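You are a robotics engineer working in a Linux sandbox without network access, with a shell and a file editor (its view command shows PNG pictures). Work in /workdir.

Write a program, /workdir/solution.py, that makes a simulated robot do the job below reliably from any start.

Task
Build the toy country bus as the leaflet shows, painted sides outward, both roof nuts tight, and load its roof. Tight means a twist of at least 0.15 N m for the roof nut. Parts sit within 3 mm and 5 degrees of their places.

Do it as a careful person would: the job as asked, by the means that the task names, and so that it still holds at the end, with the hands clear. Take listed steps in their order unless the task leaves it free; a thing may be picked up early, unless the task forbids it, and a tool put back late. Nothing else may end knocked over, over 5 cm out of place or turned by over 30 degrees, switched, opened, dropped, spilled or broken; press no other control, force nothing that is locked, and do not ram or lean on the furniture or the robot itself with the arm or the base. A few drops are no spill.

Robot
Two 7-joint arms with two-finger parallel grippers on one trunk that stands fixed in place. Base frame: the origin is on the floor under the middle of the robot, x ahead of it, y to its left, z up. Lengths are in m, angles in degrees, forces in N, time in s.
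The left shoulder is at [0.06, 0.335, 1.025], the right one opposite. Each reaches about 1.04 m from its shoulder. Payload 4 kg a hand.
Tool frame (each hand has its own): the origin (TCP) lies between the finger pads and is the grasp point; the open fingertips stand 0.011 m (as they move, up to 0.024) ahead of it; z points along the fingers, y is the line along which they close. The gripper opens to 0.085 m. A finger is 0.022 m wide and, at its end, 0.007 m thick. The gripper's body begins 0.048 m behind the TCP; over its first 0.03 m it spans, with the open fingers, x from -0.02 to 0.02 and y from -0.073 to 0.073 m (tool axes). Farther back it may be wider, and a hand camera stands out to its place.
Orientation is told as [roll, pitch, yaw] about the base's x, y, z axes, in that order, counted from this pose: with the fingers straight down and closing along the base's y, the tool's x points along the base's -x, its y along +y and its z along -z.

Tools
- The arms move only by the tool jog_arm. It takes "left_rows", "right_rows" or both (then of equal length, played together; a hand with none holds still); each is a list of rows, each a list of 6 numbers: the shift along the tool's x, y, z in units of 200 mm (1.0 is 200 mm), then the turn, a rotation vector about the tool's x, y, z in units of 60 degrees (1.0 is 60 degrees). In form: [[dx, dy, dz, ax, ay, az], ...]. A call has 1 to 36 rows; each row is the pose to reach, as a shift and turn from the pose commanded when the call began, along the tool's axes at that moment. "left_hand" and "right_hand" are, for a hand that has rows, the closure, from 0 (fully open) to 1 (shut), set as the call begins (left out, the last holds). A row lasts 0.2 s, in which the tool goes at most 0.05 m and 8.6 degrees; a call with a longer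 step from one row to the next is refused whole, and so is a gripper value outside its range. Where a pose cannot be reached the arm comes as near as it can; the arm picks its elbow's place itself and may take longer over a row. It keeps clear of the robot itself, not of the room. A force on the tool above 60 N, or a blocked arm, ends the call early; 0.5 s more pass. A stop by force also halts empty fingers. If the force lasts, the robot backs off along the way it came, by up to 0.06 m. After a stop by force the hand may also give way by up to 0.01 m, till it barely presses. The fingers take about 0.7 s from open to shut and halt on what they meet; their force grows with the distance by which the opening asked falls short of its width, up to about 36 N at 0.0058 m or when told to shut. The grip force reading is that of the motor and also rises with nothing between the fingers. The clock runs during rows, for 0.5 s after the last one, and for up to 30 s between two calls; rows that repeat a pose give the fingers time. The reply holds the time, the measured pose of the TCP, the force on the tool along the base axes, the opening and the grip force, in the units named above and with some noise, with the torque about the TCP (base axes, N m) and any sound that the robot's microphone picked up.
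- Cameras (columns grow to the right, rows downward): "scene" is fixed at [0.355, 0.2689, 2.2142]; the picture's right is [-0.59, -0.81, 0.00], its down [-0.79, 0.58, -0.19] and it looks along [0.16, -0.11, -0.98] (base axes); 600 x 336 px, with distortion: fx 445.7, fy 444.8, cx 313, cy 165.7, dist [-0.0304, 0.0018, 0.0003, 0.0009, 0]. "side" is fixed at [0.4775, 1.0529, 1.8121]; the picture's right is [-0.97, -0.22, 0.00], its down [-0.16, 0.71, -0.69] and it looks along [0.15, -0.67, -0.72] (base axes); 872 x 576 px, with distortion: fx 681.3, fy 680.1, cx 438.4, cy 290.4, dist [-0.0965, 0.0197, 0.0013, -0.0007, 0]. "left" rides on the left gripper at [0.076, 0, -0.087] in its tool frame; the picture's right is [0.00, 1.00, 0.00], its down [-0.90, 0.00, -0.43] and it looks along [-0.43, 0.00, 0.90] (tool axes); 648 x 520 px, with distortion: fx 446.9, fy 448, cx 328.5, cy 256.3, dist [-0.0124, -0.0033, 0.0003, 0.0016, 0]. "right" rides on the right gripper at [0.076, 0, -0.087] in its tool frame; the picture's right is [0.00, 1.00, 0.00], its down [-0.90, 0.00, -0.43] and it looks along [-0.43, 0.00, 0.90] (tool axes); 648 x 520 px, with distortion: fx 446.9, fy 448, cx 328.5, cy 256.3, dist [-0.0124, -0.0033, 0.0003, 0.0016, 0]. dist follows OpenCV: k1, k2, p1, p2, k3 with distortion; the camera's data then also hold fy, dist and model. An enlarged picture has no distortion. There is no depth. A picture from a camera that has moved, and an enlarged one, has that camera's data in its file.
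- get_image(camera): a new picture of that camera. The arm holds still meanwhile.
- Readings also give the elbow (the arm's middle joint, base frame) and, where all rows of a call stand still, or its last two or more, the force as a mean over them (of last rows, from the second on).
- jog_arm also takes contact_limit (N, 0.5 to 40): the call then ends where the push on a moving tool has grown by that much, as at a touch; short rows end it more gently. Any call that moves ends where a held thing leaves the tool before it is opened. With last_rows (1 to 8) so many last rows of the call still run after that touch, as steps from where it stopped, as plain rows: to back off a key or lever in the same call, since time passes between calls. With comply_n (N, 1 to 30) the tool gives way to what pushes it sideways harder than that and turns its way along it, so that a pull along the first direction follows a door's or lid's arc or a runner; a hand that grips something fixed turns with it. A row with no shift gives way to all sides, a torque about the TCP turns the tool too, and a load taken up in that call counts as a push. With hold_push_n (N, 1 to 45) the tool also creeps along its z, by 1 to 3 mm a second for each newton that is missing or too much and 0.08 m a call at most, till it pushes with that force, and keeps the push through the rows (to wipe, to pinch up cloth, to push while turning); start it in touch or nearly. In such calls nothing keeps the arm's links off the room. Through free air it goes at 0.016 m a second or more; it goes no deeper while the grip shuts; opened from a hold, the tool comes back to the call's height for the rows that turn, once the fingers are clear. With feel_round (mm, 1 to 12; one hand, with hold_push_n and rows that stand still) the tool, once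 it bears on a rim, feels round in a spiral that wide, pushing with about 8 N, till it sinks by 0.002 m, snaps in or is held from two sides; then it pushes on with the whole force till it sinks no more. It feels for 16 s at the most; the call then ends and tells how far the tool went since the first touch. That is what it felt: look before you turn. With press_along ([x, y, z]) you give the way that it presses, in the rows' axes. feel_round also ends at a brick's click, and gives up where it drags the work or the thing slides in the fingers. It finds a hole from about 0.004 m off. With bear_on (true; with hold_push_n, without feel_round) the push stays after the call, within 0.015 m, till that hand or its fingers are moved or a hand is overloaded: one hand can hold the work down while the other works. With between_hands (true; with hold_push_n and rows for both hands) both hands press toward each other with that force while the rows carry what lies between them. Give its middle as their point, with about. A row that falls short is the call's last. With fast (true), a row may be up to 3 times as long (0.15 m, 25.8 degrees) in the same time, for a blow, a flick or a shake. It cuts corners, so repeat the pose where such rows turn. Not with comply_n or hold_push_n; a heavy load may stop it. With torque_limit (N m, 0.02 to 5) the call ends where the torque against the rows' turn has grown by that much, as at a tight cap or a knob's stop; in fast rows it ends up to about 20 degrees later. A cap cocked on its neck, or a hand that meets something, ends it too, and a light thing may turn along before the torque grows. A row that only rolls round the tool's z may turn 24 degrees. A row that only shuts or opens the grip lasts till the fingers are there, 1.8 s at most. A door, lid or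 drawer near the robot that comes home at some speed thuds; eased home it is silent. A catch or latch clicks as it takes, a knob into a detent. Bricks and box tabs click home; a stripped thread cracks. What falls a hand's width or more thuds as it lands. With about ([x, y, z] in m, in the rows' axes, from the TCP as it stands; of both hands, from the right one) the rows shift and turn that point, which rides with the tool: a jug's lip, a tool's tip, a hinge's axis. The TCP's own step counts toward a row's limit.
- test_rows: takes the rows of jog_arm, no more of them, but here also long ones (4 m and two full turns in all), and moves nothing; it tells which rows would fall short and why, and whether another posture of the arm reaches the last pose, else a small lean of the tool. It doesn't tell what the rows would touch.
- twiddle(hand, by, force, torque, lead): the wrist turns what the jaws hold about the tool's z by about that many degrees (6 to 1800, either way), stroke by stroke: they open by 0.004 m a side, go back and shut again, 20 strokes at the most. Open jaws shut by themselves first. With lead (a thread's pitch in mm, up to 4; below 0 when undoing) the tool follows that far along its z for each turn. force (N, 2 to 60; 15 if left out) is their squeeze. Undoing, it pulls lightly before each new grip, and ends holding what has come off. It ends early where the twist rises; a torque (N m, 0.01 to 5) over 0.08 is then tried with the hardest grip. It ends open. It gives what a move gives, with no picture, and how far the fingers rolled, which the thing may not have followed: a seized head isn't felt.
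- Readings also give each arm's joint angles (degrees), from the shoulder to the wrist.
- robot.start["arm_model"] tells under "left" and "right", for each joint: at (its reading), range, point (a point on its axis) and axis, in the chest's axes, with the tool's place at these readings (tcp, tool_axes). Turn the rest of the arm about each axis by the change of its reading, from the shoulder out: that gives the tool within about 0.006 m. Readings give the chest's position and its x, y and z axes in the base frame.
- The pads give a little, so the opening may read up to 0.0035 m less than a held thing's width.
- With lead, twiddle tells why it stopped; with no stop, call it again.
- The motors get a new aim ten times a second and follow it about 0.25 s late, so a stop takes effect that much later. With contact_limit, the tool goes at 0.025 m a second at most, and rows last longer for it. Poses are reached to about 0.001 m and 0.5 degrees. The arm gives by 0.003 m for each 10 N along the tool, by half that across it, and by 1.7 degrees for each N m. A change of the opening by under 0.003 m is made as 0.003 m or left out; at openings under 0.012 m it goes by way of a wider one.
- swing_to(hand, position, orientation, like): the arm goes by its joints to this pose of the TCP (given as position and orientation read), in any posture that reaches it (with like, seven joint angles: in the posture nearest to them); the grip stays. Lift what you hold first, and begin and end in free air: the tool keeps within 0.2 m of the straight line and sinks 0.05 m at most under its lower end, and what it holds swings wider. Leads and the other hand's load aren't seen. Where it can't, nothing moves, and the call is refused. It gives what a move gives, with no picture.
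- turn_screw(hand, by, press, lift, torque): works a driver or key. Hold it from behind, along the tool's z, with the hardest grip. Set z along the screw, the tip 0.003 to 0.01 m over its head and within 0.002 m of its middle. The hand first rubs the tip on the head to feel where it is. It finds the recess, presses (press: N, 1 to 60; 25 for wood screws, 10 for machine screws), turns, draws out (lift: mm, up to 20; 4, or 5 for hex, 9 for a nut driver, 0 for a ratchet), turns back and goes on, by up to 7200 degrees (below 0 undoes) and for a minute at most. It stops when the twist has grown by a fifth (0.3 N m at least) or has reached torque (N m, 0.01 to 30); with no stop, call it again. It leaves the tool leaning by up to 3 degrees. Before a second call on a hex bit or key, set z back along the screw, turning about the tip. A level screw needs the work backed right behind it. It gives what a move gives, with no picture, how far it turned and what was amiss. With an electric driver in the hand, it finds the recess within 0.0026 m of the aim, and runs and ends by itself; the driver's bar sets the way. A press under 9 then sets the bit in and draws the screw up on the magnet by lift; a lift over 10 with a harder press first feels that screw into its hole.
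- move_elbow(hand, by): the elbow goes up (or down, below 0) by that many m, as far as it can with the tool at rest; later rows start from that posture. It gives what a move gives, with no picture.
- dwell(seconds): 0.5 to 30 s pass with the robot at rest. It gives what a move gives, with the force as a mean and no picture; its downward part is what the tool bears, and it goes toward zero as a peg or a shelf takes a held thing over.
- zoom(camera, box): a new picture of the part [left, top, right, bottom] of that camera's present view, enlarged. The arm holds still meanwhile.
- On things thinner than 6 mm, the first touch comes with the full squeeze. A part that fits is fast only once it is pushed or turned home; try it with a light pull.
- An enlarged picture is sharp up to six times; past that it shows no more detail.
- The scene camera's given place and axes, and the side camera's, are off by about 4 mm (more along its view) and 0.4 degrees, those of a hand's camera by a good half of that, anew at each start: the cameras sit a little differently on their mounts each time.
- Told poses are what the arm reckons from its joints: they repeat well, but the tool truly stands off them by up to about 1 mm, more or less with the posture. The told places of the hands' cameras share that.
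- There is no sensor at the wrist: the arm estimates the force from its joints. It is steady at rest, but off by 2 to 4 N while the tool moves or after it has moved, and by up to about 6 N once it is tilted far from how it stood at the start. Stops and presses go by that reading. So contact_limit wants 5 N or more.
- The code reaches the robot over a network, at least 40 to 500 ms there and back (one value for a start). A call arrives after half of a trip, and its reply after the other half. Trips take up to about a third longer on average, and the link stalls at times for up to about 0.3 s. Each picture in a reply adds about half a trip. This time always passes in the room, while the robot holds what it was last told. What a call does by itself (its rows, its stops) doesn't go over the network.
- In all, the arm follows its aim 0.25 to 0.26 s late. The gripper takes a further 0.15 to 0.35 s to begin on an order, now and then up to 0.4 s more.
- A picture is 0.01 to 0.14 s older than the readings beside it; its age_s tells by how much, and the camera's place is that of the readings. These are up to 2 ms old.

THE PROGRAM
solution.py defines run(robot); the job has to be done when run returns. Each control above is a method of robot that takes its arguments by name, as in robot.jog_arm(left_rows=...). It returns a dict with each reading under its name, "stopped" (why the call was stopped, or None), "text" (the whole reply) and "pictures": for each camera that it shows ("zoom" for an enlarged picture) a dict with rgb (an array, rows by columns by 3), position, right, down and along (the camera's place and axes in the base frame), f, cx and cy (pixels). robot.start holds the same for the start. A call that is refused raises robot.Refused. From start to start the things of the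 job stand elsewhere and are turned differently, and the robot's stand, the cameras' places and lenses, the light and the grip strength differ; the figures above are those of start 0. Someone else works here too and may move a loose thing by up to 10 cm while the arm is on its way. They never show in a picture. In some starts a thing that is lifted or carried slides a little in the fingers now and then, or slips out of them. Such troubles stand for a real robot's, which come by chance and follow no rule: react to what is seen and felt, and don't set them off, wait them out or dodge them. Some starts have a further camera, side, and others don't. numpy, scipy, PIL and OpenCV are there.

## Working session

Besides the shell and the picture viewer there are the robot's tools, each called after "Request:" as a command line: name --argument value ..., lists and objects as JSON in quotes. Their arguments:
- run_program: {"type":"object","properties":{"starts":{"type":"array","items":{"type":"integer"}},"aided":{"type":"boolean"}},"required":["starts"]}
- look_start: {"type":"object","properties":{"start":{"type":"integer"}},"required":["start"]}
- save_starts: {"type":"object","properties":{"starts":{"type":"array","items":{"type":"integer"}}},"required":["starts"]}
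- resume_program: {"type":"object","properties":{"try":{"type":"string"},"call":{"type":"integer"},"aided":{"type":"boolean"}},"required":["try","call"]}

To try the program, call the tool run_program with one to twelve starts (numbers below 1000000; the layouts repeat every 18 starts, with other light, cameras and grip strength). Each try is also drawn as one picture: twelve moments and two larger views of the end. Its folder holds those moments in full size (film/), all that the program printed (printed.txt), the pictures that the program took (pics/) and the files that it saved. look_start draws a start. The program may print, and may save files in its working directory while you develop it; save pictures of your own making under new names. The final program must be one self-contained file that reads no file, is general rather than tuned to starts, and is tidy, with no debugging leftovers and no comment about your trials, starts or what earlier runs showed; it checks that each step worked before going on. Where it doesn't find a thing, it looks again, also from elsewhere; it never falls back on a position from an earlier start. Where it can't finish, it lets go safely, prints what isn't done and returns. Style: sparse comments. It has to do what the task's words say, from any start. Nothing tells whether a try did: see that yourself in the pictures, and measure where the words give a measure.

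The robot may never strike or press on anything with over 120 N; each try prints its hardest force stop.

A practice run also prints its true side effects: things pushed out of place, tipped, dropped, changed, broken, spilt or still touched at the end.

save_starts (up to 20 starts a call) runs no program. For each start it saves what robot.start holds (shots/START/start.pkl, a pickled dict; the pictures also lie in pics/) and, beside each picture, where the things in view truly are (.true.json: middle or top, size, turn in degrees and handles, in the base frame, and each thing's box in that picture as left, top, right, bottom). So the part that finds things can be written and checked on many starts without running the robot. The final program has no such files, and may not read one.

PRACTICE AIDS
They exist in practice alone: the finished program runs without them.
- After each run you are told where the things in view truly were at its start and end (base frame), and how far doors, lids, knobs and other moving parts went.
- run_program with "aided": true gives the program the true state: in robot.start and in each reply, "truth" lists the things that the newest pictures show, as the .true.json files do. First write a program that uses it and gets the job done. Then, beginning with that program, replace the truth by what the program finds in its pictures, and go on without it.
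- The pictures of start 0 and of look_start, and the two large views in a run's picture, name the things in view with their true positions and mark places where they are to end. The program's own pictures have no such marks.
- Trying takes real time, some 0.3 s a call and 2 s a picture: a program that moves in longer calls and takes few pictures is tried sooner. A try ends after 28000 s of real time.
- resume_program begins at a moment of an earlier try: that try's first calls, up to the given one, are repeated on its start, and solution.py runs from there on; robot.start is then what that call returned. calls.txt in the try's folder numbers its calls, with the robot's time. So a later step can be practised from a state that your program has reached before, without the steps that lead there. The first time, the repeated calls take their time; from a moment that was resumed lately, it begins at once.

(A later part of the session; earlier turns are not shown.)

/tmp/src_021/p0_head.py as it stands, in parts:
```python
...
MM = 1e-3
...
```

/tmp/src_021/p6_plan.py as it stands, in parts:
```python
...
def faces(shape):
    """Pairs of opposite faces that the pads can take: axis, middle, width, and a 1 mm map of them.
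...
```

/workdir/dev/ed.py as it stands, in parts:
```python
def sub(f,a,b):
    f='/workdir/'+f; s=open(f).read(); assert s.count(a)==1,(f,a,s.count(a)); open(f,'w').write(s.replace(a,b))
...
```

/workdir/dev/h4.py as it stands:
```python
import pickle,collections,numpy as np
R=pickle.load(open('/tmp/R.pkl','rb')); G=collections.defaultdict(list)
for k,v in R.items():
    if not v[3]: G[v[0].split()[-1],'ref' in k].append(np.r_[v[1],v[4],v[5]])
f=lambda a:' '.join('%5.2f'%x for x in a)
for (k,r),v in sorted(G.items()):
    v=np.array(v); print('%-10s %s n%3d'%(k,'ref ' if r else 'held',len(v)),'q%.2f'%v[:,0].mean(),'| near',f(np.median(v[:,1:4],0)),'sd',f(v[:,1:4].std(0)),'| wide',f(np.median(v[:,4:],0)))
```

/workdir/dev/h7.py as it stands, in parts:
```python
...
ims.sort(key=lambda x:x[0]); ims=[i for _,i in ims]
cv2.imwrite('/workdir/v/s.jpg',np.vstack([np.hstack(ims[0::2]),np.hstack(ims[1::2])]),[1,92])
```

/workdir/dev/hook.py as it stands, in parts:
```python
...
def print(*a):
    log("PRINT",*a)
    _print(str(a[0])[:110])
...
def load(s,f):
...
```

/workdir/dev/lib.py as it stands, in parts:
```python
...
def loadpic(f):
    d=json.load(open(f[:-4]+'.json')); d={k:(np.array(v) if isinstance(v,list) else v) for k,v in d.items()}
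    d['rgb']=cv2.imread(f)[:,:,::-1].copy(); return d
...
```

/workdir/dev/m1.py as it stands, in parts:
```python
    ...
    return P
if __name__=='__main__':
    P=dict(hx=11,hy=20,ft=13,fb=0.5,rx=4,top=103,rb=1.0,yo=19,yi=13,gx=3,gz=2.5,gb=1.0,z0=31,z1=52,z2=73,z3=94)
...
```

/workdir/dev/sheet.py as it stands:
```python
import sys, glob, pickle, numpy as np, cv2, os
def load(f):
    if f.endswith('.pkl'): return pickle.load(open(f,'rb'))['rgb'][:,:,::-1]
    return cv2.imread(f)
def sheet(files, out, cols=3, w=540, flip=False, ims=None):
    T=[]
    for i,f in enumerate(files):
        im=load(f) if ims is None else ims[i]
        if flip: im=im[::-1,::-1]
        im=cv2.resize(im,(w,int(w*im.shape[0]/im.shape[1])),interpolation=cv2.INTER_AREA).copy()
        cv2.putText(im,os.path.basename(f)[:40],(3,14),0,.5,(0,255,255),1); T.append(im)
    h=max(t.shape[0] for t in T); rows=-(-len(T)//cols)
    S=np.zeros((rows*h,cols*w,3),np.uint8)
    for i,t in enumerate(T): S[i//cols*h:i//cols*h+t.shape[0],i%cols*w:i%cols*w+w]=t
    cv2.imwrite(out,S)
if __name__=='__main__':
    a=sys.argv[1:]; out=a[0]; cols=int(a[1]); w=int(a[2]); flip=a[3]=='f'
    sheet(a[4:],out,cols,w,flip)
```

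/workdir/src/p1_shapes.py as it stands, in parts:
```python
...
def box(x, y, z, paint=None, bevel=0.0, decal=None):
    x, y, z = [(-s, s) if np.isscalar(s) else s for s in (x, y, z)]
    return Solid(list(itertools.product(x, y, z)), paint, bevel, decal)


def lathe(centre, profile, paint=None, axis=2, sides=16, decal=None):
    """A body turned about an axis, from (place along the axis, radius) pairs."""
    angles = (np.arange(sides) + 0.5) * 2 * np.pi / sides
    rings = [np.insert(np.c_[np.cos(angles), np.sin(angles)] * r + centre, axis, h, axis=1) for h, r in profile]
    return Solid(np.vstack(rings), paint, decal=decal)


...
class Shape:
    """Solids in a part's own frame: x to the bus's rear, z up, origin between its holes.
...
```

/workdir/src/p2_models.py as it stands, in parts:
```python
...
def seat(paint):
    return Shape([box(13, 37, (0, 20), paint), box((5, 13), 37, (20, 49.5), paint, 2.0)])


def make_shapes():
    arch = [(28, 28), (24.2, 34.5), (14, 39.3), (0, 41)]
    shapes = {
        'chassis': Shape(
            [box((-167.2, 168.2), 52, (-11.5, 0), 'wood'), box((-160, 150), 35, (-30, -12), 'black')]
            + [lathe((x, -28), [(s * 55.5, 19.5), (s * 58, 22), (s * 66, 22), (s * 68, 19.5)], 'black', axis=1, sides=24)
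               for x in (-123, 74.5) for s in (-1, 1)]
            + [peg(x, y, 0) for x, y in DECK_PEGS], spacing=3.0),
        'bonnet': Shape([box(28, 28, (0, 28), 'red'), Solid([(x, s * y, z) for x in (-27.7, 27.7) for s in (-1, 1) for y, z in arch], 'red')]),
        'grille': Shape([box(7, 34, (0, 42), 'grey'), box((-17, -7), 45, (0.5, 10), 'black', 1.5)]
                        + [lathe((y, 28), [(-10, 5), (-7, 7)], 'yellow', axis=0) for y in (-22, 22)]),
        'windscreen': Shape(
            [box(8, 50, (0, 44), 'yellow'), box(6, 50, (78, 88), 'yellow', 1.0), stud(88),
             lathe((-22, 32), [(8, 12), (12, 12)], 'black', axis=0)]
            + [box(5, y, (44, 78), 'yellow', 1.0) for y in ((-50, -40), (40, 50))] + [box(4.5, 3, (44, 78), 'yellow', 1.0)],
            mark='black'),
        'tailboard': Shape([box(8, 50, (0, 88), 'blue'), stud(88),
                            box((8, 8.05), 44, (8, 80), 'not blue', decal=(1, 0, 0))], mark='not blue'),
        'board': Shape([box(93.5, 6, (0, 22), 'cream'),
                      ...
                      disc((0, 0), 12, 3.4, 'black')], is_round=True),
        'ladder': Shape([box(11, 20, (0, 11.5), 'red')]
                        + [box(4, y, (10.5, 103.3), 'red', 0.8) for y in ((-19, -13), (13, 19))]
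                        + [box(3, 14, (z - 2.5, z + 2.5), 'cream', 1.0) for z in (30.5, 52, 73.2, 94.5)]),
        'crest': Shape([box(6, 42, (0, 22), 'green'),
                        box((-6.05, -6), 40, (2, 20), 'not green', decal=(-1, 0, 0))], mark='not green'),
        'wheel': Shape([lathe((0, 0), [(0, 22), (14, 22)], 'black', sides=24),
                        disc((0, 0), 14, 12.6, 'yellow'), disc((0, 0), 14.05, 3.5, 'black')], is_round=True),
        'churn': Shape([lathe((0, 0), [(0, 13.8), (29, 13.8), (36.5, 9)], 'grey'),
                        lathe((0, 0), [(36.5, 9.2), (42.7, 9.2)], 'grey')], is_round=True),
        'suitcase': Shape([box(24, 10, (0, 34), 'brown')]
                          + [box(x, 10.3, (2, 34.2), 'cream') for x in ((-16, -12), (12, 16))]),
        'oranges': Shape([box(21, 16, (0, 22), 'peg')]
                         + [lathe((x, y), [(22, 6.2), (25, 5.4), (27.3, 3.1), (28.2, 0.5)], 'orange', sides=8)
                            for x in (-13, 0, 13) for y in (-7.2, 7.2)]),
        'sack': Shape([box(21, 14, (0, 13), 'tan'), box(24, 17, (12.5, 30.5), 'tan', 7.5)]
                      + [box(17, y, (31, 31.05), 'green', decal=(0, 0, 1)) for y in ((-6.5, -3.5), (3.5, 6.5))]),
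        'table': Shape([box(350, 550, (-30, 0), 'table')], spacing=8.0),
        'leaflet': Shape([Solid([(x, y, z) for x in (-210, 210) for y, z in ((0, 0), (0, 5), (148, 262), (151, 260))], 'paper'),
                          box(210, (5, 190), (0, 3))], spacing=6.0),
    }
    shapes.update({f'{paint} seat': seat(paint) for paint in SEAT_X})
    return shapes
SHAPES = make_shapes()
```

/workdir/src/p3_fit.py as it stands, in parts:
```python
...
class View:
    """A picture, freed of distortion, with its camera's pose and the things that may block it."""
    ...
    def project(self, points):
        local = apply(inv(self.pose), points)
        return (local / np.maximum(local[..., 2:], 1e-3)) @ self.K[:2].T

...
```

```bash
cd /workdir/dev; export OMP_NUM_THREADS=1 OPENBLAS_NUM_THREADS=1; grep -h -A3 "take churn" ../runs/021*/log.txt | grep gripped; python3 - <<'E'
from ed import *
sub('src/p2_models.py',"""box((-17, -7), 45, (0.5, 10), 'black', 1.5)]
                        + [lathe((y, 28), [(-10, 5), (-7, 7)], 'yellow', axis=0) for y in (-22, 22)]),""",
"""box((-17, -7), 44.7, (0.7, 9.5), 'black', 1.5)]
                        + [lathe((y, 28.5), [(-8.7, 6), (-7, 6)], 'yellow', axis=0) for y in (-23.5, 23.5)]),""")
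sub('src/p2_models.py',"""Shape([lathe((0, 0), [(0, 13.8), (29, 13.8), (36.5, 9)], 'grey'),
                        lathe((0, 0), [(36.5, 9.2), (42.7, 9.2)], 'grey')], is_round=True),""",
"""Shape([lathe((0, 0), [(0, 13.6), (28.5, 13.6), (32.5, 12.6), (37, 9)], 'grey', sides=20),
                        lathe((0, 0), [(37, 9.3), (42.9, 9.3)], 'grey', sides=20)], is_round=True),""")
sub('src/p2_models.py',"""Shape([box(21, 16, (0, 22), 'peg')]
                         + [lathe((x, y), [(22, 6.2), (25, 5.4), (27.3, 3.1), (28.2, 0.5)], 'orange', sides=8)
                            for x in (-13, 0, 13) for y in (-7.2, 7.2)]),""",
"""Shape([box(21, 16, (0, 21.2), 'peg')]
                         + [lathe((x, y), [(22, 6.2), (24.9, 5.5), (27.1, 3.5), (28.2, 0.6)], 'orange', sides=12)
                            for x in (-13, 0, 13) for y in (-7, 7)]),""")
sub('src/p2_models.py',"box(13, 37, (0, 20), paint), box((5, 13), 37, (20, 49.5), paint, 2.0)","box(13, 37, (0, 19.7), paint), box((5, 13), 37, (19.7, 49.5), paint, 2.0)")
E
python3 h1.py 021 v; python3 h4.py; python3 - <<'E'
from lib import *
for k in ('churn','oranges','ladder','grille'): print(k,[np.round(r[2,:3],2).tolist() for r in SHAPES[k].rests],[(f[0],round(f[2]*1000,1)) for f in faces(SHAPES[k])])
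E
```

```text
   #599 gripped 27.2 (0.4 0.0 -0.2)(0.0 -0.1 0.0)
   #558 gripped 27.3 (0.2 0.0 0.0)(0.0 0.0 0.0)
   #619 gripped 27.6 (0.3 0.0 -0.7)(0.0 0.0 0.0)
   #534 gripped 27.3 (-0.1 0.0 -0.7)(0.0 -0.2 0.0)
   #533 gripped 27.9 (0.4 0.0 -0.4)(0.0 0.1 0.0)
   #309 gripped 27.3 (0.1 0.0 -0.1)(0.0 -0.2 0.0)
   #696 gripped 27.3 (0.1 0.0 -0.2)(0.0 -0.1 0.0)
126:95 tailboard q0.83>0.96 WIN (-0.0 -5.4 1.1)
126:98 tailboard q0.80>0.95 WIN (-0.3 -5.9 1.8)
130:322 board q0.82>0.97 WIN (-1.7 -1.1 -7.1)
130:326 board q0.80>0.93 WIN (-1.3 -2.7 -15.5)
130:338 board q0.75>0.91 WIN (4.9 10.9 -5.5)
130:342 board q0.70>0.82  (-0.3 7.6 -3.8)
130:350 board q0.70>0.82 WIN (1.4 8.6 -5.3)
130:368 board q0.75>0.93 WIN (-0.2 9.5 -2.7)
136:226 teal seat q0.82>0.88 WIN (1.6 -6.7 1.7)
136:229 teal seat q0.84>0.93 WIN (1.4 -5.1 1.7)
136:233 teal seat q0.82>0.93 WIN (1.6 -7.0 1.4)
632
board      held n 41 q0.96 | near  0.00 -0.22 -0.00 sd  0.12  0.37  0.12 | wide -0.00 -0.60  0.13
board      ref  n 24 q0.98 | near  0.00 -0.24 -0.02 sd  0.03  0.23  0.08 | wide -0.00 -0.66  0.12
bonnet     held n 18 q0.92 | near  0.03  0.92  0.09 sd  0.58  0.99  0.21 | wide -0.02  0.95  0.08
bonnet     ref  n  6 q0.93 | near  0.05  0.88 -0.01 sd  0.55  0.96  0.19 | wide -0.03  0.97  0.01
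churn      held n 19 q0.86 | near -0.32  0.26  0.09 sd  0.48  0.36  0.15 | wide -0.48  0.52  0.24
churn      ref  n  7 q0.89 | near -0.26  0.29  0.05 sd  0.69  0.33  0.14 | wide -0.75  0.16  0.06
crest      held n 27 q0.90 | near  0.30 -0.19  0.02 sd  0.29  0.47  0.14 | wide  1.17 -3.47  1.23
crest      ref  n  6 q0.93 | near  0.29 -0.37 -0.06 sd  0.31  0.10  0.15 | wide  1.01 -1.56  0.25
grille     held n 20 q0.90 | near -0.05 -0.81  0.22 sd  0.33  0.74  0.23 | wide  0.49 -1.21  0.91
grille     ref  n  6 q0.91 | near -0.16 -0.65  0.21 sd  0.38  0.65  0.26 | wide  0.38 -1.04  0.74
ladder     held n 90 q0.93 | near  0.02  0.13  0.18 sd  0.61  1.26  0.36 | wide  0.02  0.03  0.38
ladder     ref  n  7 q0.94 | near  0.32  0.06  0.14 sd  0.19  0.13  0.11 | wide  0.52 -0.13  0.34
nut        held n 31 q0.96 | near  0.01  0.35 -0.11 sd  0.34  0.26  0.07 | wide -0.12  0.68 -0.61
nut        ref  n 20 q0.95 | near  0.00  0.43 -0.14 sd  0.30  0.30  0.07 | wide -0.19  0.93 -0.75
oranges    held n 21 q0.95 | near  0.05 -0.12 -0.05 sd  0.40  0.46  0.18 | wide  0.02 -0.11 -0.15
oranges    ref  n  7 q0.95 | near  0.03 -0.23  0.03 sd  0.29  0.34  0.17 | wide  0.01 -0.38 -0.03
roof       held n 18 q0.91 | near -0.04 -0.09  0.07 sd  0.31  0.46  0.15 | wide -0.04 -0.14  0.08
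roof       ref  n  6 q0.90 | near  0.02  0.39  0.08 sd  0.35  0.59  0.15 | wide -0.06  0.66  0.10
sack       held n 26 q0.85 | near  0.31 -0.42 -0.11 sd  0.37  0.26  0.13 | wide  0.78 -0.85 -0.24
sack       ref  n 12 q0.84 | near  0.11 -0.33 -0.10 sd  0.42  0.39  0.22 | wide  0.28 -0.66 -0.11
seat       held n 86 q0.93 | near  0.15 -0.27 -0.02 sd  0.54  0.49  0.30 | wide  0.44 -1.25  0.58
seat       ref  n 25 q0.93 | near  0.23  0.03 -0.03 sd  0.59  0.51  0.31 | wide  0.50 -0.94  0.43
suitcase   held n 20 q0.94 | near  0.30 -0.67 -0.01 sd  0.29  0.27  0.10 | wide  0.66 -1.21 -0.04
suitcase   ref  n  7 q0.93 | near  0.30 -0.69 -0.02 sd  0.27  0.24  0.12 | wide  0.59 -1.40 -0.03
tailboard  held n 15 q0.92 | near  0.05 -0.51  0.00 sd  0.31  0.44  0.10 | wide  0.26 -1.93  0.78
tailboard  ref  n  6 q0.92 | near  0.10 -0.73  0.00 sd  0.28  0.33  0.11 | wide  0.01 -3.14  0.52
wheel      held n 18 q0.93 | near -0.26 -0.02  0.02 sd  0.52  0.25  0.07 | wide -0.28 -0.15  0.11
wheel      ref  n  6 q0.92 | near -0.27  0.06  0.02 sd  0.46  0.27  0.07 | wide -0.29  0.10  0.09
windscreen held n 21 q0.90 | near  0.01  0.14  0.00 sd  0.57  0.33  0.13 | wide -0.07  0.28 -0.03
windscreen ref  n  6 q0.93 | near  0.11  0.22  0.07 sd  0.47  0.31  0.17 | wide  0.51 -0.15  0.03
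churn [[0.0, 0.0, 1.0], [1.0, 0.0, 0.0], [-1.0, 0.0, 0.0], [0.0, 0.0, -1.0]] [(0, np.float64(26.8)), (1, np.float64(26.8))]
oranges [[0.0, 0.0, 1.0], [1.0, 0.0, 0.0], [0.0, -1.0, 0.0], [0.0, 1.0, 0.0], [-1.0, 0.0, 0.0], [0.0, -0.72, -0.69], [0.0, 0.72, -0.69], [0.0, 0.0, -1.0]] [(0, np.float64(42.0)), (1, np.float64(32.0)), (2, np.float64(21.2))]
ladder [[0.0, 0.0, 1.0], [0.0, -1.0, -0.01], [0.0, 1.0, -0.01], [1.0, 0.0, -0.08], [-1.0, 0.0, -0.08], [0.0, 0.0, -1.0]] [(0, np.float64(22.0)), (0, np.float64(8.0)), (1, np.float64(40.0)), (1, np.float64(6.0)), (1, np.float64(38.0)), (1, np.float64(6.0)), (2, np.float64(11.5))]
grille [[0.0, 0.0, 1.0], [-1.0, 0.0, 0.0], [0.96, 0.0, -0.29], [0.0, 0.95, -0.31], [0.0, -0.95, -0.31], [0.0, 0.0, -1.0]] [(0, np.float64(10.0)), (0, np.float64(14.0)), (1, np.float64(68.0)), (2, np.float64(42.0)), (2, np.float64(8.8))]
```

```bash
cd /workdir/dev; python3 - <<'E'
import pickle,numpy as np
R=pickle.load(open('/tmp/R.pkl','rb'))
for k,v in R.items():
    if v[0]=='ladder' and k.startswith('126') and int(k[4:7])<510 or (not v[3] and v[2]>v[1]+0.035): print(k,v[0],'%.2f %.2f'%v[1:3],v[4].round(1),v[5].round(1))
E
```

```text
126:194 green seat 0.91 0.95 [ 0.2  0.1 -0.2] [ 1.5 -2.2  2.9]
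126:371_ref roof 0.86 0.91 [-0.1  0.2 -0.1] [-0.3  1.5 -0.4]
126:469_ref ladder 0.95 0.95 [ 0.2 -0.   0.1] [ 0.3 -0.2  0.3]
126:473 ladder 0.94 0.97 [-1.1 -2.4 -0.6] [ 0.1 -4.3 -0. ]
126:476 ladder 0.93 0.96 [-1.1 -2.5 -0.6] [ 0.1 -4.4 -0.1]
126:479 ladder 0.94 0.96 [-1.2 -2.4 -0.5] [-0.2 -4.  -0.1]
126:481 ladder 0.92 0.96 [-1.2 -2.3 -0.5] [-0.1 -4.2 -0.1]
126:484 ladder 0.94 0.97 [-1.1 -2.2 -0.4] [ 0.1 -4.1  0. ]
126:487 ladder 0.93 0.97 [-1.1 -2.4 -0.5] [-0.  -4.1 -0. ]
126:489 ladder 0.94 0.97 [-1.1 -2.3 -0.5] [-0. -4. -0.]
126:491 ladder 0.93 0.96 [-1.1 -2.4 -0.5] [ 0.  -4.1 -0.1]
126:494 ladder 0.94 0.96 [-1.1 -2.3 -0.5] [-0.1 -3.9 -0.1]
126:496 ladder 0.93 0.96 [-1.1 -2.4 -0.5] [-0.1 -4.  -0.1]
126:498 ladder 0.93 0.96 [-1.1 -2.3 -0.5] [-0.1 -4.  -0.1]
126:501 ladder 0.95 0.97 [-1.1 -2.4 -0.5] [-0. -4. -0.]
126:503 ladder 0.94 0.97 [-1.1 -2.4 -0.5] [-0.1 -4.  -0. ]
126:505 ladder 0.94 0.97 [-1.  -2.4 -0.5] [ 0.4 -4.5  0.2]
126:507 ladder 0.93 0.96 [-1.1 -2.3 -0.5] [ 0.  -4.2 -0. ]
126:529 ladder 0.93 0.97 [-1.3 -2.2 -0.3] [ 0.3 -4.6  0.4]
126:533 ladder 0.93 0.97 [-1.2 -2.2 -0.2] [ 0.  -4.2  0.3]
126:561 crest 0.82 0.93 [ 0.6 -0.5  0.2] [ 0.6 -5.7  3.9]
126:564 crest 0.85 0.91 [-0.4 -0.5 -0.2] [ 0.8 -6.   1.9]
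126:567 crest 0.84 0.92 [ 0.6 -0.1 -0.1] [ 0.6 -5.6  2.2]
127:446_ref nut 0.92 0.98 [-0.   0.9 -0.1] [-0.7  3.1 -0.6]
127:450 nut 0.94 0.98 [-0.   1.  -0.1] [-0.7  3.  -0.9]
130:67_ref grille 0.85 0.89 [-0.3 -2.1 -0.1] [ 0.7 -3.6  0.6]
130:101 tailboard 0.83 0.87 [ 0.4 -1.6 -0.1] [ 0.4 -4.8  1.8]
130:104 tailboard 0.81 0.85 [ 0.4 -1.6 -0.1] [ 1.  -4.5  0.8]
130:121 windscreen 0.88 0.92 [ 0.1 -0.6 -0.1] [ 0.9 -1.9 -0.2]
130:186_ref green seat 0.82 0.88 [ 0.2 -1.4 -0.5] [ 1.9 -5.5  3.7]
130:190 green seat 0.87 0.92 [ 0.  -1.1  0. ] [ 1.7 -3.5  1.6]
130:193 green seat 0.87 0.94 [ 0.1 -1.1  0. ] [ 1.7 -3.5  1.6]
130:195 green seat 0.88 0.93 [ 0.2 -1.2 -0.1] [ 1.6 -4.6  2.3]
130:342 board 0.70 0.82 [0.1 0.  0. ] [-0.3  7.6 -3.8]
130:346 board 0.72 0.84 [-0.1  0.3 -0. ] [ 1.6  8.2 -4.9]
130:362 board 0.82 0.93 [-0.5  1.   0.3] [ 1.3  8.3 -2.4]
130:365 board 0.81 0.94 [-0.   0.7  0.1] [-0.2  8.4 -1.3]
130:372 board 0.81 0.93 [0.1 0.7 0.2] [ 0.1  8.8 -1.3]
130:446 nut 0.93 0.97 [ 0.1  0.8 -0.1] [-0.3  2.6 -1. ]
130:564 crest 0.89 0.95 [ 0.3 -0.8  0.2] [ 1.  -2.7  0.3]
130:569 crest 0.89 0.95 [ 0.3 -1.1  0.3] [ 1.2 -3.6 -1.3]
130:571 crest 0.86 0.93 [ 0.3 -0.4 -0.1] [ 1.3 -2.2  1.6]
130:575 crest 0.88 0.94 [ 0.3 -0.4 -0. ] [ 1.1 -3.6 -1.2]
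130:578 crest 0.90 0.95 [ 0.3 -1.2  0.1] [ 1.2 -3.2 -0.5]
130:580 crest 0.87 0.92 [ 0.2 -0.5 -0.1] [ 1.5 -5.   1.6]
130:586 crest 0.87 0.91 [ 0.1 -0.7 -0. ] [ 0.6 -1.3  2.2]
133:211 green seat 0.89 0.94 [ 0.1 -1.3 -0.3] [ 0.5 -1.4 -2.1]
136:224 teal seat 0.85 0.89 [ 0.3 -0.9  0.5] [ 1.4 -6.8  1.6]
139:117 windscreen 0.89 0.93 [-1.5  0.1  0.1] [-0.   0.5 -0. ]
```

```bash
cd /workdir; sed -n '/^def mark_score/,$p' src/p5_find.py; grep -h -E "PRINT|refound" runs/02[01]_start*/log.txt | cut -c1-110
```

```text
def mark_score(sights, shape, T):
    """How much better the shape's mark shows as it stands than turned half round."""
    ahead, behind = [colour_score(sights, shape, U[:3, :3], U[None, :3, 3], only=shape.mark)[1][0]
                     for U in (T, T @ turn('z', 180))]
    return ahead - behind


def suspects(sights, shape, rest, table, count):
    """The places on the table where the shape's chief paint shows most."""
    points, _, paints = shape.skin
    paint = max(sorted(set(paints)), key=list(paints).count)
    step = 4 * MM
    grid, heat = table_grid(table, step), 0
    for height in np.percentile(apply(rest, points[paints == paint])[:, 2], (35, 70, 97)):
        grid[..., 2] = height
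        total, weight = 0, 0.5
        for sight in sights:
            index, usable = sight.index(grid)
            usable &= sight.ground.ravel()[index]
            total, weight = total + usable * (sight.evidence(paint)[index] + 1) / 2, weight + usable
        heat = heat + (total / weight) ** 2
    width = 0.3 * shape.radius / step
    heat = cv2.GaussianBlur(heat, (0, 0), width) - 0.8 * cv2.GaussianBlur(heat, (0, 0), 3 * width)
    for _ in range(count):
        best = np.unravel_index(heat.argmax(), heat.shape)
        if heat[best] < 0.01:
            return
        yield grid[best] * (1, 1, 0)
        heat[np.linalg.norm(grid - grid[best], axis=2) < 0.8 * shape.radius] = 0


def sweep(sights, shape, T, step, yaws):
    """For each turn of the pose about its middle, the level shift at which the colours agree best."""
    offsets = np.array(list(itertools.product(np.arange(-5, 6) * step, np.arange(-5, 6) * step, [0])))
    middle = frame(apply(T, shape.middle))
    tries = []
    for yaw in yaws:
        U = middle @ turn('z', yaw) @ inv(middle) @ T
        sums, means = colour_score(sights, shape, U[:3, :3], offsets + U[:3, 3], 70)
        tries.append((sums.max(), means[sums.argmax()], frame(offsets[sums.argmax()]) @ U))
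    return sorted(tries, key=lambda t: -t[0])


def rate(sights, shape, T, quality):
    """The merit of a pose, from the quality of its edges, its colours and its surroundings."""
    return quality + colour_score(sights, shape, T[:3, :3], T[None, :3, 3])[1][0] + 0.5 * apron_score(sights, shape, T)


def judge(sights, shape, T, others):
    """Fits a guessed pose on the table to the edges, and rates it."""
    views, step = [s.view for s in sights], max(3 * MM, shape.radius / 15)
    doubt = np.r_[step, step, 1 * MM, np.radians([0.2, 0.2, 4])]
    T = fit(shape, T, views, doubt, others).pose
    T, quality, _ = fit(shape, T, views, doubt / 3, others)
    return rate(sights, shape, T, quality), T


def search(sights, shape, table, others, yaws=range(0, 360, 10)):
    """The likely poses of a shape that stands upright on the table, best first, with their merit."""
    rest = frame((*-shape.middle[:2], table[2, 3] - shape.points[:, 2].min()))
    step = max(2 * MM, shape.radius / 15)
    guesses = []
    for place in suspects(sights, shape, rest, table, 6):
        near = [s for s in sights if s.index(apply(frame(place) @ rest, shape.points))[1].any()]
        tries = sweep(near, shape, frame(place) @ rest, step, [0] if shape.is_round else yaws)
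        flipped = [t for t in tries if gap(t[2], tries[0][2])[1] > 135]
        for _, score, T in tries[:1] + flipped[:1]:
            for share in (1, 0.5) if score > -0.2 else ():
                _, score, T = sweep(near, shape, T, share * step, np.arange(-2, 3) * 3 * share)[0]
            if on_table(table, apply(T, shape.middle)):
                guesses.append((score, T, near))
    guesses = sorted(guesses, key=lambda g: -g[0])[:6]
    return sorted((judge(near, shape, T, others) for score, T, near in guesses if score > 0), key=lambda f: -f[0])


def blobs(sights, shape, relief, table):
    """The places, on the table or on top of things, where the shape's paints show in several views."""
    paints, step = list(shape.skin[2]), 5 * MM
    grid = table_grid(table, step, 0)[:, :, None] + np.arange(0.5, 40)[:, None] * step * UP
    low = relief.lift(grid[..., None, :]) > -40 * MM
    for paint in (p for p in sorted(set(paints)) if paints.count(p) > 0.15 * len(paints)):
        total, weight = 0, 0.7
        for sight in sights:
            index, usable = sight.index(grid[low])
            total, weight = total + usable * (sight.evidence(paint)[index] + 1) / 2, weight + usable
        heat = np.zeros(low.shape, np.float32)
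        heat[low] = (total / weight) ** 3
        heat = gaussian_filter(heat, np.array([1, 1, 0.3]) * 0.25 * shape.radius / step)
        floor = 0.2 * heat.max()
        for _ in range(3):
            best = np.unravel_index(heat.argmax(), heat.shape)
            if heat[best] > floor:
                yield grid[best]
            heat[np.linalg.norm(grid - grid[best], axis=-1) < 0.8 * shape.radius] = 0


def evolve(sights, shape, place, level):
    """Poses near a place in which the shape's colours agree with the views, bred from all its rests."""
    chance = np.random.default_rng(0)
    points, normals, paints = (column[::8] for column in shape.skin)
    points, corners = points - shape.middle, shape.points[ConvexHull(shape.points).vertices] - shape.middle
    turns = np.array([(turn('z', yaw) @ rest)[:3, :3] for rest in shape.rests for yaw in range(0, 360, 20)])
    middles = np.tile(place, (len(turns), 1))
    for scale in 0.72 ** np.arange(10):
        brood = 2400 // len(turns)
        steps = chance.normal(size=(len(turns), brood, 6)) * scale * np.repeat([3 * MM + 0.12 * shape.radius, 0.3], 3)
        steps[..., 3:5] *= chance.choice([0, 1], steps.shape[:2] + (1,))
        steps[:, 0] = 0
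        R = Rotation.from_rotvec(steps[..., 3:].reshape(-1, 3)).as_matrix() @ np.repeat(turns, brood, 0)
        t = (middles[:, None] + steps[..., :3]).reshape(-1, 3)
        t[:, 2] = np.maximum(t[:, 2], level - (R[:, 2] @ corners.T).min(1))
        P, N, score = points @ R.swapaxes(1, 2) + t[:, None], normals @ R.swapaxes(1, 2), 0
        for sight in sights:
            index, usable = sight.index(P)
            share = np.maximum(N @ unit(sight.view.eye - place), 0) * usable
            score += sum((sight.evidence(p)[index[:, paints == p]] * share[:, paints == p]).sum(1) for p in set(paints))
        best = score.reshape(-1, brood).argmax(1) + np.arange(len(turns)) * brood
        best = best[np.argsort(-score[best])[:max(8, 2 * len(best) // 3)]]
        turns, middles = R[best], t[best]
    return [(s, frame(m, axes) @ frame(-shape.middle)) for s, m, axes in zip(score[best], middles, turns)]


def judge_freely(sights, shape, T, level, others):
    """Like judge, for a shape that may lie askew. One that nearly rests on the table is laid there."""
    views = [s.view for s in sights]
    for mm, degrees in ((3, 8), (1.5, 4)):
        T, quality, _ = fit(shape, T, views, spread(mm, degrees), others)
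    T = shape.unrolled(T)
    flat = shape.laid(T, level)
    sink = apply(T, shape.points)[:, 2] - apply(flat, shape.points)[:, 2]
    if np.abs(sink).max() < 4 * MM:
        merit, flat = judge(sights, shape, flat, others)
        return merit + 0.1, shape.laid(flat, level)
    height = apply(T, shape.points)[:, 2].min() - level
    return rate(sights, shape, T, quality) - (height < -3 * MM), T


def search_freely(sights, shape, places, level, others, last):
    """The best pose of a shape that may lie any way up near one of the places, with its merit.

    Where the pictures leave a choice, it is taken to stand upright and to point as it last did."""
    guesses = sorted((guess for place in places for guess in evolve(sights, shape, place, level)), key=lambda g: -g[0])
    distinct = []
    for score, T in guesses:
        if score > 0.6 * guesses[0][0] and all(np.abs(np.abs(T[:3, :3].T @ U[:3, :3]) - np.eye(3)).max() > 0.25
                                               or gap(T, U)[0] > 2.2 * shape.radius for U in distinct):
            distinct.append(T)
    lengths, middle = np.ptp(shape.points, axis=0) ** 4, frame(shape.middle)
    best = (0, last)
    for T in [last] + distinct[:5]:
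        T = judge_freely(sights, shape, T, level, others)[1]
        for flip in (np.eye(4), *(turn(axis, 180) for axis in 'xyz')):
            merit, U = judge_freely(sights, shape, T @ middle @ flip @ inv(middle), level, others)
            likeness = 0 if shape.is_round else np.average(np.diag(U[:3, :3].T @ last[:3, :3]), weights=lengths)
            merit += 0.12 * (U[2, 2] > 0.9) + 0.05 * likeness
            best = max(best, (merit, U), key=lambda found: found[0])
    return best
PRINT Trouble: the sack is not where it was.
  refound (630.9 -127.2 755.2) (-0.00 -0.00 1.00) -99
PRINT Trouble: the left arm was stopped: stopped in row 4 (left hand): the held thing left the tool; the comma
  refound (641.8 174.5 745.9) (1.00 -0.00 0.00) -77
PRINT The bus is built and loaded.
PRINT Trouble: the green seat did not go onto its pegs.
  refound (577.6 -95.6 764.7) (0.00 -0.00 1.00) -87
PRINT Trouble: the right arm was stopped: stopped in row 8 (right hand): the held thing left the tool; the com
  refound (660.7 -227.1 752.5) (1.00 -0.00 0.00) 93
PRINT Trouble: the right arm was stopped: stopped in row 4 (right hand): the held thing left the tool; the com
  refound (701.4 -367.7 745.9) (-0.00 -0.00 1.00) -45
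PRINT Trouble: the right arm was stopped: stopped in row 5 (right hand): the held thing left the tool; the com
  refound (849.7 -259.7 755.9) (0.00 1.00 0.00) -160
PRINT Trouble: the sack is not where it was.
  refound (603.9 -272.2 755.2) (0.00 0.00 1.00) -99
PRINT The bus is built and loaded.
PRINT The bus is built and loaded.
PRINT Trouble: the teal seat does not sit in its place.
  refound (730.1 -22.4 819.7) (-0.43 -0.01 0.90) -80
PRINT Trouble: the board left the hand.
  refound (663.9 -42.4 800.0) (0.00 0.02 1.00) 90
PRINT The bus is built and loaded.
PRINT Trouble: the ladder did not go onto its pegs.
  refound (603.2 -356.4 792.0) (0.00 0.00 1.00) 90
PRINT The bus is built and loaded.
PRINT Trouble: the board is not where it was.
  refound (607.6 112.6 751.0) (-0.00 0.00 1.00) -88
PRINT The bus is built and loaded.
PRINT Trouble: the right arm was stopped: stopped in row 4 (right hand): the held thing left the tool; the com
  refound (664.8 -310.0 757.1) (-0.00 -0.00 1.00) -84
PRINT The bus is built and loaded.
PRINT Trouble: the sack is not where it was.
  refound (630.0 -113.3 755.2) (-0.00 -0.00 1.00) -77
PRINT The bus is built and loaded.
PRINT The bus is built and loaded.
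PRINT The bus is built and loaded.
PRINT The bus is built and loaded.
PRINT Trouble: the orange seat is not where it was.
  refound (568.9 -215.0 764.7) (-0.00 0.00 1.00) -110
PRINT Trouble: the nut did not come down tight.
  refound (621.4 -148.4 894.1) (-0.01 -0.01 1.00) 69
PRINT Trouble: the ladder did not go onto its pegs.
  refound (604.2 -355.2 792.0) (-0.00 0.00 1.00) 89
PRINT The bus is built and loaded.
```

```bash
cd /workdir; sed -n '1,/^def mark_score/p' src/p5_find.py; cat dev/e11.py
```

```text
# ---------------------------------------------------------------- finding things by colour and outline

# Hue, saturation and log brightness, in a picture balanced so that the table top reads TABLE_TONE,
# then the spreads of saturation, hue (as a distance in the colour plane) and brightness.
TABLE_TONE = np.array([0.84, 0.93, 1.0])
PAINTS = dict(
    table=(210, 0.16, -0.05, 0.05, 0.025, 0.3), shadow=(203, 0.13, -0.8, 0.04, 0.025, 0.35),
    red=(2, 0.6, 0.05, 0.13, 0.06, 0.5), orange=(25, 0.53, 0.15, 0.12, 0.06, 0.4),
    yellow=(45, 0.44, 0.1, 0.13, 0.05, 0.45), brass=(41, 0.45, -0.2, 0.11, 0.05, 0.55),
    wood=(31, 0.33, 0.25, 0.07, 0.04, 0.3), peg=(28, 0.43, -0.35, 0.1, 0.05, 0.55),
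    tan=(44, 0.28, -0.05, 0.09, 0.05, 0.5), brown=(13, 0.39, -0.55, 0.1, 0.05, 0.55),
    green=(137, 0.37, -0.3, 0.12, 0.07, 0.55), teal=(186, 0.52, -0.25, 0.13, 0.05, 0.55),
    blue=(223, 0.55, -0.15, 0.11, 0.05, 0.6), purple=(270, 0.41, -0.35, 0.12, 0.06, 0.55),
    cream=(190, 0.035, 0.45, 0.05, 0.03, 0.3), paper=(25, 0.08, 0.35, 0.07, 0.04, 0.3),
    grey=(210, 0.06, 0.35, 0.045, 0.025, 0.3), black=(0, 0.02, -1.7, 0.18, 0.15, 0.5))


def silhouette(view, shape, T, grow=0):
    mask = np.zeros(view.rgb.shape[:2], np.uint8)
    for solid in shape.body:
        pixels = np.clip(view.project(apply(T, solid.points)), -4000, 4000)
        cv2.fillConvexPoly(mask, cv2.convexHull(np.rint(pixels).astype(np.int32)), 1)
    return cv2.dilate(mask, np.ones((2 * grow + 1,) * 2, np.uint8)) > 0


def render(view, placed):
    """For each pixel, the distance to the nearest of the placed shapes and its paint there."""
    rays = unit(np.insert(np.indices(view.size).T, 2, 1, -1) @ (view.pose[:3, :3] @ inv(view.K)).T)
    depth, paints = np.full(rays.shape[:2], np.inf), np.full(rays.shape[:2], '', '<U9')
    for shape, T in placed:
        for solid in shape.solids:
            pixels = np.clip(view.project(apply(T, solid.points)), 0, view.size).astype(int)
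            window = tuple(map(slice, pixels.min(0)[::-1], pixels.max(0)[::-1] + 1))
            normals = solid.planes[:, :3] @ T[:3, :3].T
            rate = rays[window] @ normals.T + 1e-12
            reach = (normals @ (T[:3, 3] - view.eye) - solid.planes[:, 3]) / rate
            enter, leave = np.where(rate < 0, reach, 0).max(-1), np.where(rate > 0, reach, np.inf).min(-1)
            hit = enter < np.minimum(leave, depth[window])
            depth[window][hit], paints[window][hit] = enter[hit], solid.paint or 'paper'
    return depth, paints


def table_grid(table, step, inset=10 * MM):
    """Places on the table top, in rows from its near edge."""
    x, y, _ = SHAPES['table'].points.max(0) - inset
    return apply(table, np.stack(np.meshgrid(np.arange(-x, x, step), np.arange(-y, y, step), 0, indexing='ij'), -1)[:, :, 0])


def on_table(table, points, inset=0.0):
    return (np.abs(apply(inv(table), points)[..., :2]) < SHAPES['table'].points.max(0)[:2] - inset).all(-1)


class Colours:
    """How much each pixel of a view speaks for a paint rather than for the table or anything else."""

    def __init__(self, view, table):
        self.view = view
        self.open = np.ones(view.rgb.shape[:2], bool)
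        for shape, T in view.blockers:
            self.open &= ~silhouette(view, shape, T, 3)
        self.ground = silhouette(view, SHAPES['table'], table)
        self.depth = np.full(self.open.size, np.inf)
        rgb = cv2.GaussianBlur(view.rgb.astype(np.float32), (0, 0), 0.8) + 4
        index, usable = self.index(table_grid(table, 8 * MM)[:50].reshape(-1, 3))
        tones = np.log(rgb.reshape(-1, 3)[index[usable]])
        tones = np.c_[tones - tones.mean(1, keepdims=True), tones.mean(1) / 8]
        mode = max(tones[::20], key=lambda tone: (np.linalg.norm(tones - tone, axis=1) < 0.03).sum())
        mode = tones[np.linalg.norm(tones - mode, axis=1) < 0.04].mean(0)
        rgb *= TABLE_TONE / np.exp(mode[:3] + 8 * mode[3])
        value = rgb.max(2)
        self.chroma = (rgb @ np.exp(2j * np.pi * np.arange(3) / 3) / value).astype(np.complex64)
        self.value = np.log(value)
        self.plain = np.abs(self.chroma - TABLE_TONE @ np.exp(2j * np.pi * np.arange(3) / 3)) < 0.12
        self.rest = np.logaddexp(np.logaddexp(self.density('table') - 0.7, self.density('shadow') - 3), -2.0)
        self.maps = {}

    def offsets(self, paint):
        """How many spreads each pixel lies from a paint in saturation, hue and brightness."""
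        hue, saturation, value, *widths = PAINTS[paint]
        off = self.chroma * np.exp(-1j * np.radians(hue)) - saturation
        return [d / w for d, w in zip((off.real, off.imag, self.value - value), widths)]

    def density(self, paint, slack=1.0):
        return -0.5 * sum((d / slack) ** 2 for d in self.offsets(paint)) - np.log(15.7 * slack ** 3 * np.prod(PAINTS[paint][3:]))

    def expect(self, placed):
        """Takes known things as the background, so that what lies on them still shows."""
        depth, paints = render(self.view, placed)
        self.depth = depth.ravel()
        self.ground |= np.isfinite(depth)
        self.open &= self.ground
        for paint in set(np.unique(paints)) - {''}:
            region = cv2.dilate((paints == paint).astype(np.uint8), np.ones((5, 5), np.uint8)) > 0
            if paint in PAINTS and paint != 'paper':
                density = np.where(region, self.density(paint, 1.3) + 1, -np.inf)
                self.rest, self.plain = np.logaddexp(self.rest, density), self.plain | (density > -1)
            else:
                self.open &= ~region

    def evidence(self, paint):
        if paint not in self.maps:
            if paint.startswith('not '):
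                odds = np.minimum(np.hypot(*self.offsets(paint[4:])[:2]) - 2.5, -np.log(np.exp(self.rest) - 0.13) / 2)
            else:
                odds = (self.density(paint) - self.rest) / 2
            self.maps[paint] = np.tanh(odds).ravel().astype(np.float32)
        return self.maps[paint]

    def index(self, points):
        """Each point's pixel, and whether that shows anything not yet accounted for."""
        pixels = np.rint(self.view.project(points)).astype(int)
        inside = ((pixels >= 0) & (pixels < self.view.size)).all(-1)
        index = np.where(inside, pixels[..., 1] * self.view.size[0] + pixels[..., 0], 0)
        ahead = ((points - self.view.eye) ** 2).sum(-1) < (self.depth[index] + 3 * MM) ** 2
        return index, inside & ahead & self.open.ravel()[index]


def colour_score(sights, shape, rotation, places, count=None, only=None):
    """How well the paints agree with the views, for a shape turned so and put at each of the places.

    Returns the summed evidence and its mean."""
    points, normals, paints = shape.skin
    total, weight = np.zeros(len(places)), np.zeros(len(places))
    for sight in sights:
        eye = (sight.view.eye - places.mean(0)) @ rotation
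        facing = (unit(eye - points) * normals).sum(1)
        keep = np.flatnonzero((facing > 0.1) & (paints == (only or paints)))
        stride = max(1, len(keep) // count) if count else 1
        keep = keep[::stride] if count else keep[~hidden(shape.body, points[keep], eye, -0.1 * MM)]
        index, usable = sight.index(places[:, None] + points[keep] @ rotation.T)
        share = usable * facing[keep] * stride / np.linalg.norm(eye) / (paints == (only or paints)).sum()
        for paint in set(paints[keep]):
            columns = paints[keep] == paint
            total += (sight.evidence(paint)[index[:, columns]] * share[:, columns]).sum(1)
        weight += share.sum(1)
    return total, total / (weight + 0.2)


def apron_score(sights, shape, T):
    """How far the thing's surroundings look like bare table."""
    total, weight = 0.0, 40.0
    for sight in sights:
        ring = silhouette(sight.view, shape, T, 6) & ~silhouette(sight.view, shape, T, 2) & sight.open & sight.ground
        total, weight = total + sight.plain[ring].sum() * 2 - ring.sum(), weight + ring.sum()
    return total / weight


def mark_score(sights, shape, T):
def run(robot):
    b=begin(robot); b.survey()
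    left=robot.start['left_position']; rng=np.random.default_rng(int(abs(left[0]*1e4+left[1]*1e5)))
    sets=[['board','tailboard','crest','green seat','nut','bonnet','suitcase','churn'],['windscreen','ladder','grille','wheel','sack','oranges','purple seat','board']]
    kinds=sets[int(left[0]*1e2)%2] if not KINDS else KINDS
    for kind in kinds:
        t=next(t for t in b.things if t.kind==kind); dump(b,'TEST '+kind)
        try:
            for stances in itertools.islice(b.spots(t,t.shape.rests[:1],(),0.08),8):
                plan=b.plan(t,stances)
                if plan: break
            b.take(t,plan); arm=plan.arm
            g=plan.goal@plan.grasp; axis=plan.goal[:3,1 if kind!='board' else 0]
            if kind in('green seat','bonnet','grille','oranges'): axis=plan.goal[:3,rng.integers(2)]
            opts=[frame(g[:3,3])@twist(np.r_[0,0,0,s*np.radians(58)*axis])@frame(axes=g[:3,:3]) for s in (1,-1)]
            g=max(opts,key=lambda T:arm.slack(raised(T,0.05)))
            g=raised(g,b.headroom(arm,b.relief(),g,WIDE,grade=2)+8*MM)
            b.travel(arm,g); arm.jaws(WIDE); log('DROPPED',kind)
        except Trouble as e: print('setup '+str(e))
        b.focus=t
        for k in range(4):
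            try:
                b.empty_hands(); b.review(b.focus)
                if not t.stands or t.pose[2,2]<0.99: b.restand(t)
                print(f'OK {kind} {f3(t.middle/MM)} {yaw_of(t.pose):.0f}'); break
            except Trouble as e: print('Trouble '+str(e))
            except Exception: log(traceback.format_exc()); print('CRASH'); break
    dump(b,'end'); b.finish()
KINDS=None
```

```bash
cd /workdir; ls runs | tr '\n' ' '; echo; grep -H -A12 -E "REFIND (board|crest|suitcase|wheel)" runs/*/log.txt | grep -E "REFIND|refound" | sed 's/runs\///; s/log.txt.//' | paste - - | cut -c1-170
```

```text
002_start0 003_start0 004_start0 005_start0 006_start0 007_start0 008_start0 009_start0 010_start0 010_start13 010_start15 010_start2 010_start4 010_start8 011_start1 011_start10 011_start13 011_start17 011_start2 011_start3 011_start6 011_start7 012_start0 012_start13 013_start0 013_start13 013_start2 013_start7 014_start0 014_start31 014_start4 014_start8 015_start4 016_start4 017_start41 017_start45 017_start47 017_start48 018_start41 018_start47 019_start1 019_start2 020_start104 020_start113 020_start117 020_start119 020_start120 020_start124 021_start126 021_start127 021_start130 021_start133 021_start136 021_start139 
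013_start2/ #263 REFIND board	013_start2/  refound (553.3 426.5 730.4) (-0.0 0.0 1.0) -80
013_start2/ #281 REFIND board	013_start2/  refound (551.2 426.4 734.5) (-0.0 -0.0 1.0) -79
013_start2/ #298 REFIND board	013_start2/  refound (551.2 426.4 734.5) (-0.0 -0.0 1.0) -80
013_start7/ #292 REFIND board	014_start0/ #304 REFIND board
014_start0/  refound (1003.1 -72.3 742.6) (0.0 -0.0 1.0) 166	017_start45/ #157 REFIND board
017_start45/  refound (627.0 483.5 740.1) (-0.0 0.0 1.0) -91	017_start48/ #140 REFIND board
017_start48/  refound (642.1 62.0 740.3) (0.0 0.0 1.0) -91	019_start1/ #222 REFIND wheel
019_start1/  refound (713.6 -296.9 747.0) (-0.00 0.00 1.00) -50	019_start1/ #306 REFIND suitcase
019_start1/  refound (750.0 -353.0 757.1) (-0.00 -0.00 1.00) -92	019_start1/ #382 REFIND board
019_start1/  refound (574.5 56.8 746.0) (-0.00 1.00 0.00) -97	019_start2/ #50 REFIND board
019_start2/  refound (655.8 75.3 745.9) (0.00 1.00 0.00) -106	019_start2/ #58 REFIND roof
019_start2/  refound (798.4 440.0 751.2) (0.00 -0.00 1.00) -62	019_start2/ #94 REFIND board
019_start2/  refound (686.6 370.1 750.9) (0.00 -0.00 1.00) -90	019_start2/ #103 REFIND roof
019_start2/  refound (846.8 409.9 751.2) (0.00 -0.00 1.00) -56	019_start2/ #252 REFIND crest
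019_start2/  refound (588.4 362.0 745.9) (1.00 0.00 0.00) -45	019_start2/ #547 REFIND suitcase
019_start2/  refound (779.4 -401.6 763.9) (1.00 0.00 0.00) -140	019_start2/ #555 REFIND green seat
020_start104/ #535 REFIND crest	020_start104/  refound (641.8 174.5 745.9) (1.00 -0.00 0.00) -77
020_start119/ #404 REFIND board	020_start119/  refound (663.9 -42.4 800.0) (0.00 0.02 1.00) 90
020_start124/ #148 REFIND board	020_start124/  refound (607.6 112.6 751.0) (-0.00 0.00 1.00) -88
021_start126/ #633 REFIND suitcase	021_start126/  refound (664.8 -310.0 757.1) (-0.00 -0.00 1.00) -84
```

```bash
cd /workdir/dev; export OMP_NUM_THREADS=1 OPENBLAS_NUM_THREADS=1; cat > near.py <<'E'
from lib import *
def crops(run,P,half,maxd=0.3,lo=0,hi=9999):
    out=[]
    for f in sorted(glob.glob(f'/workdir/runs/{run}/pics/*.png')):
        if not os.path.exists(f[:-4]+'.json') or not lo<=int(os.path.basename(f).split('_')[0])<=hi: continue
        d=json.load(open(f[:-4]+'.json')); 
        if np.linalg.norm(np.array(d['position'])-P)>maxd: continue
        v=View(loadpic(f)); uv=v.project(P); dist=np.linalg.norm(v.eye-P)
        if np.abs(uv-v.size/2).max()<25:
            h=half/dist*447; k=230/h; M=np.array([[k,0,230-k*uv[0]],[0,k,230-k*uv[1]]])
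            im=cv2.warpAffine(v.rgb[:,:,::-1].copy(),M,(460,460),flags=cv2.INTER_CUBIC); cv2.putText(im,os.path.basename(f),(5,15),0,0.5,(0,255,255)); out.append(im)
    return out
if __name__=='__main__':
    rows=[]
    for run,P,h in (('019_start2',(655.8,75.3,745.9),100),('020_start104',(641.8,174.5,745.9),50),('019_start2',(779.4,-401.6,763.9),40)):
        c=crops(run,np.array(P)*MM,h*MM); print(len(c)); rows.append(np.hstack((c+[np.zeros((460,460,3),np.uint8)]*4)[:4]))
    cv2.imwrite('/workdir/v/s.jpg',np.vstack(rows),[1,92])
E
python3 near.py
```

```text
4
4
5
```

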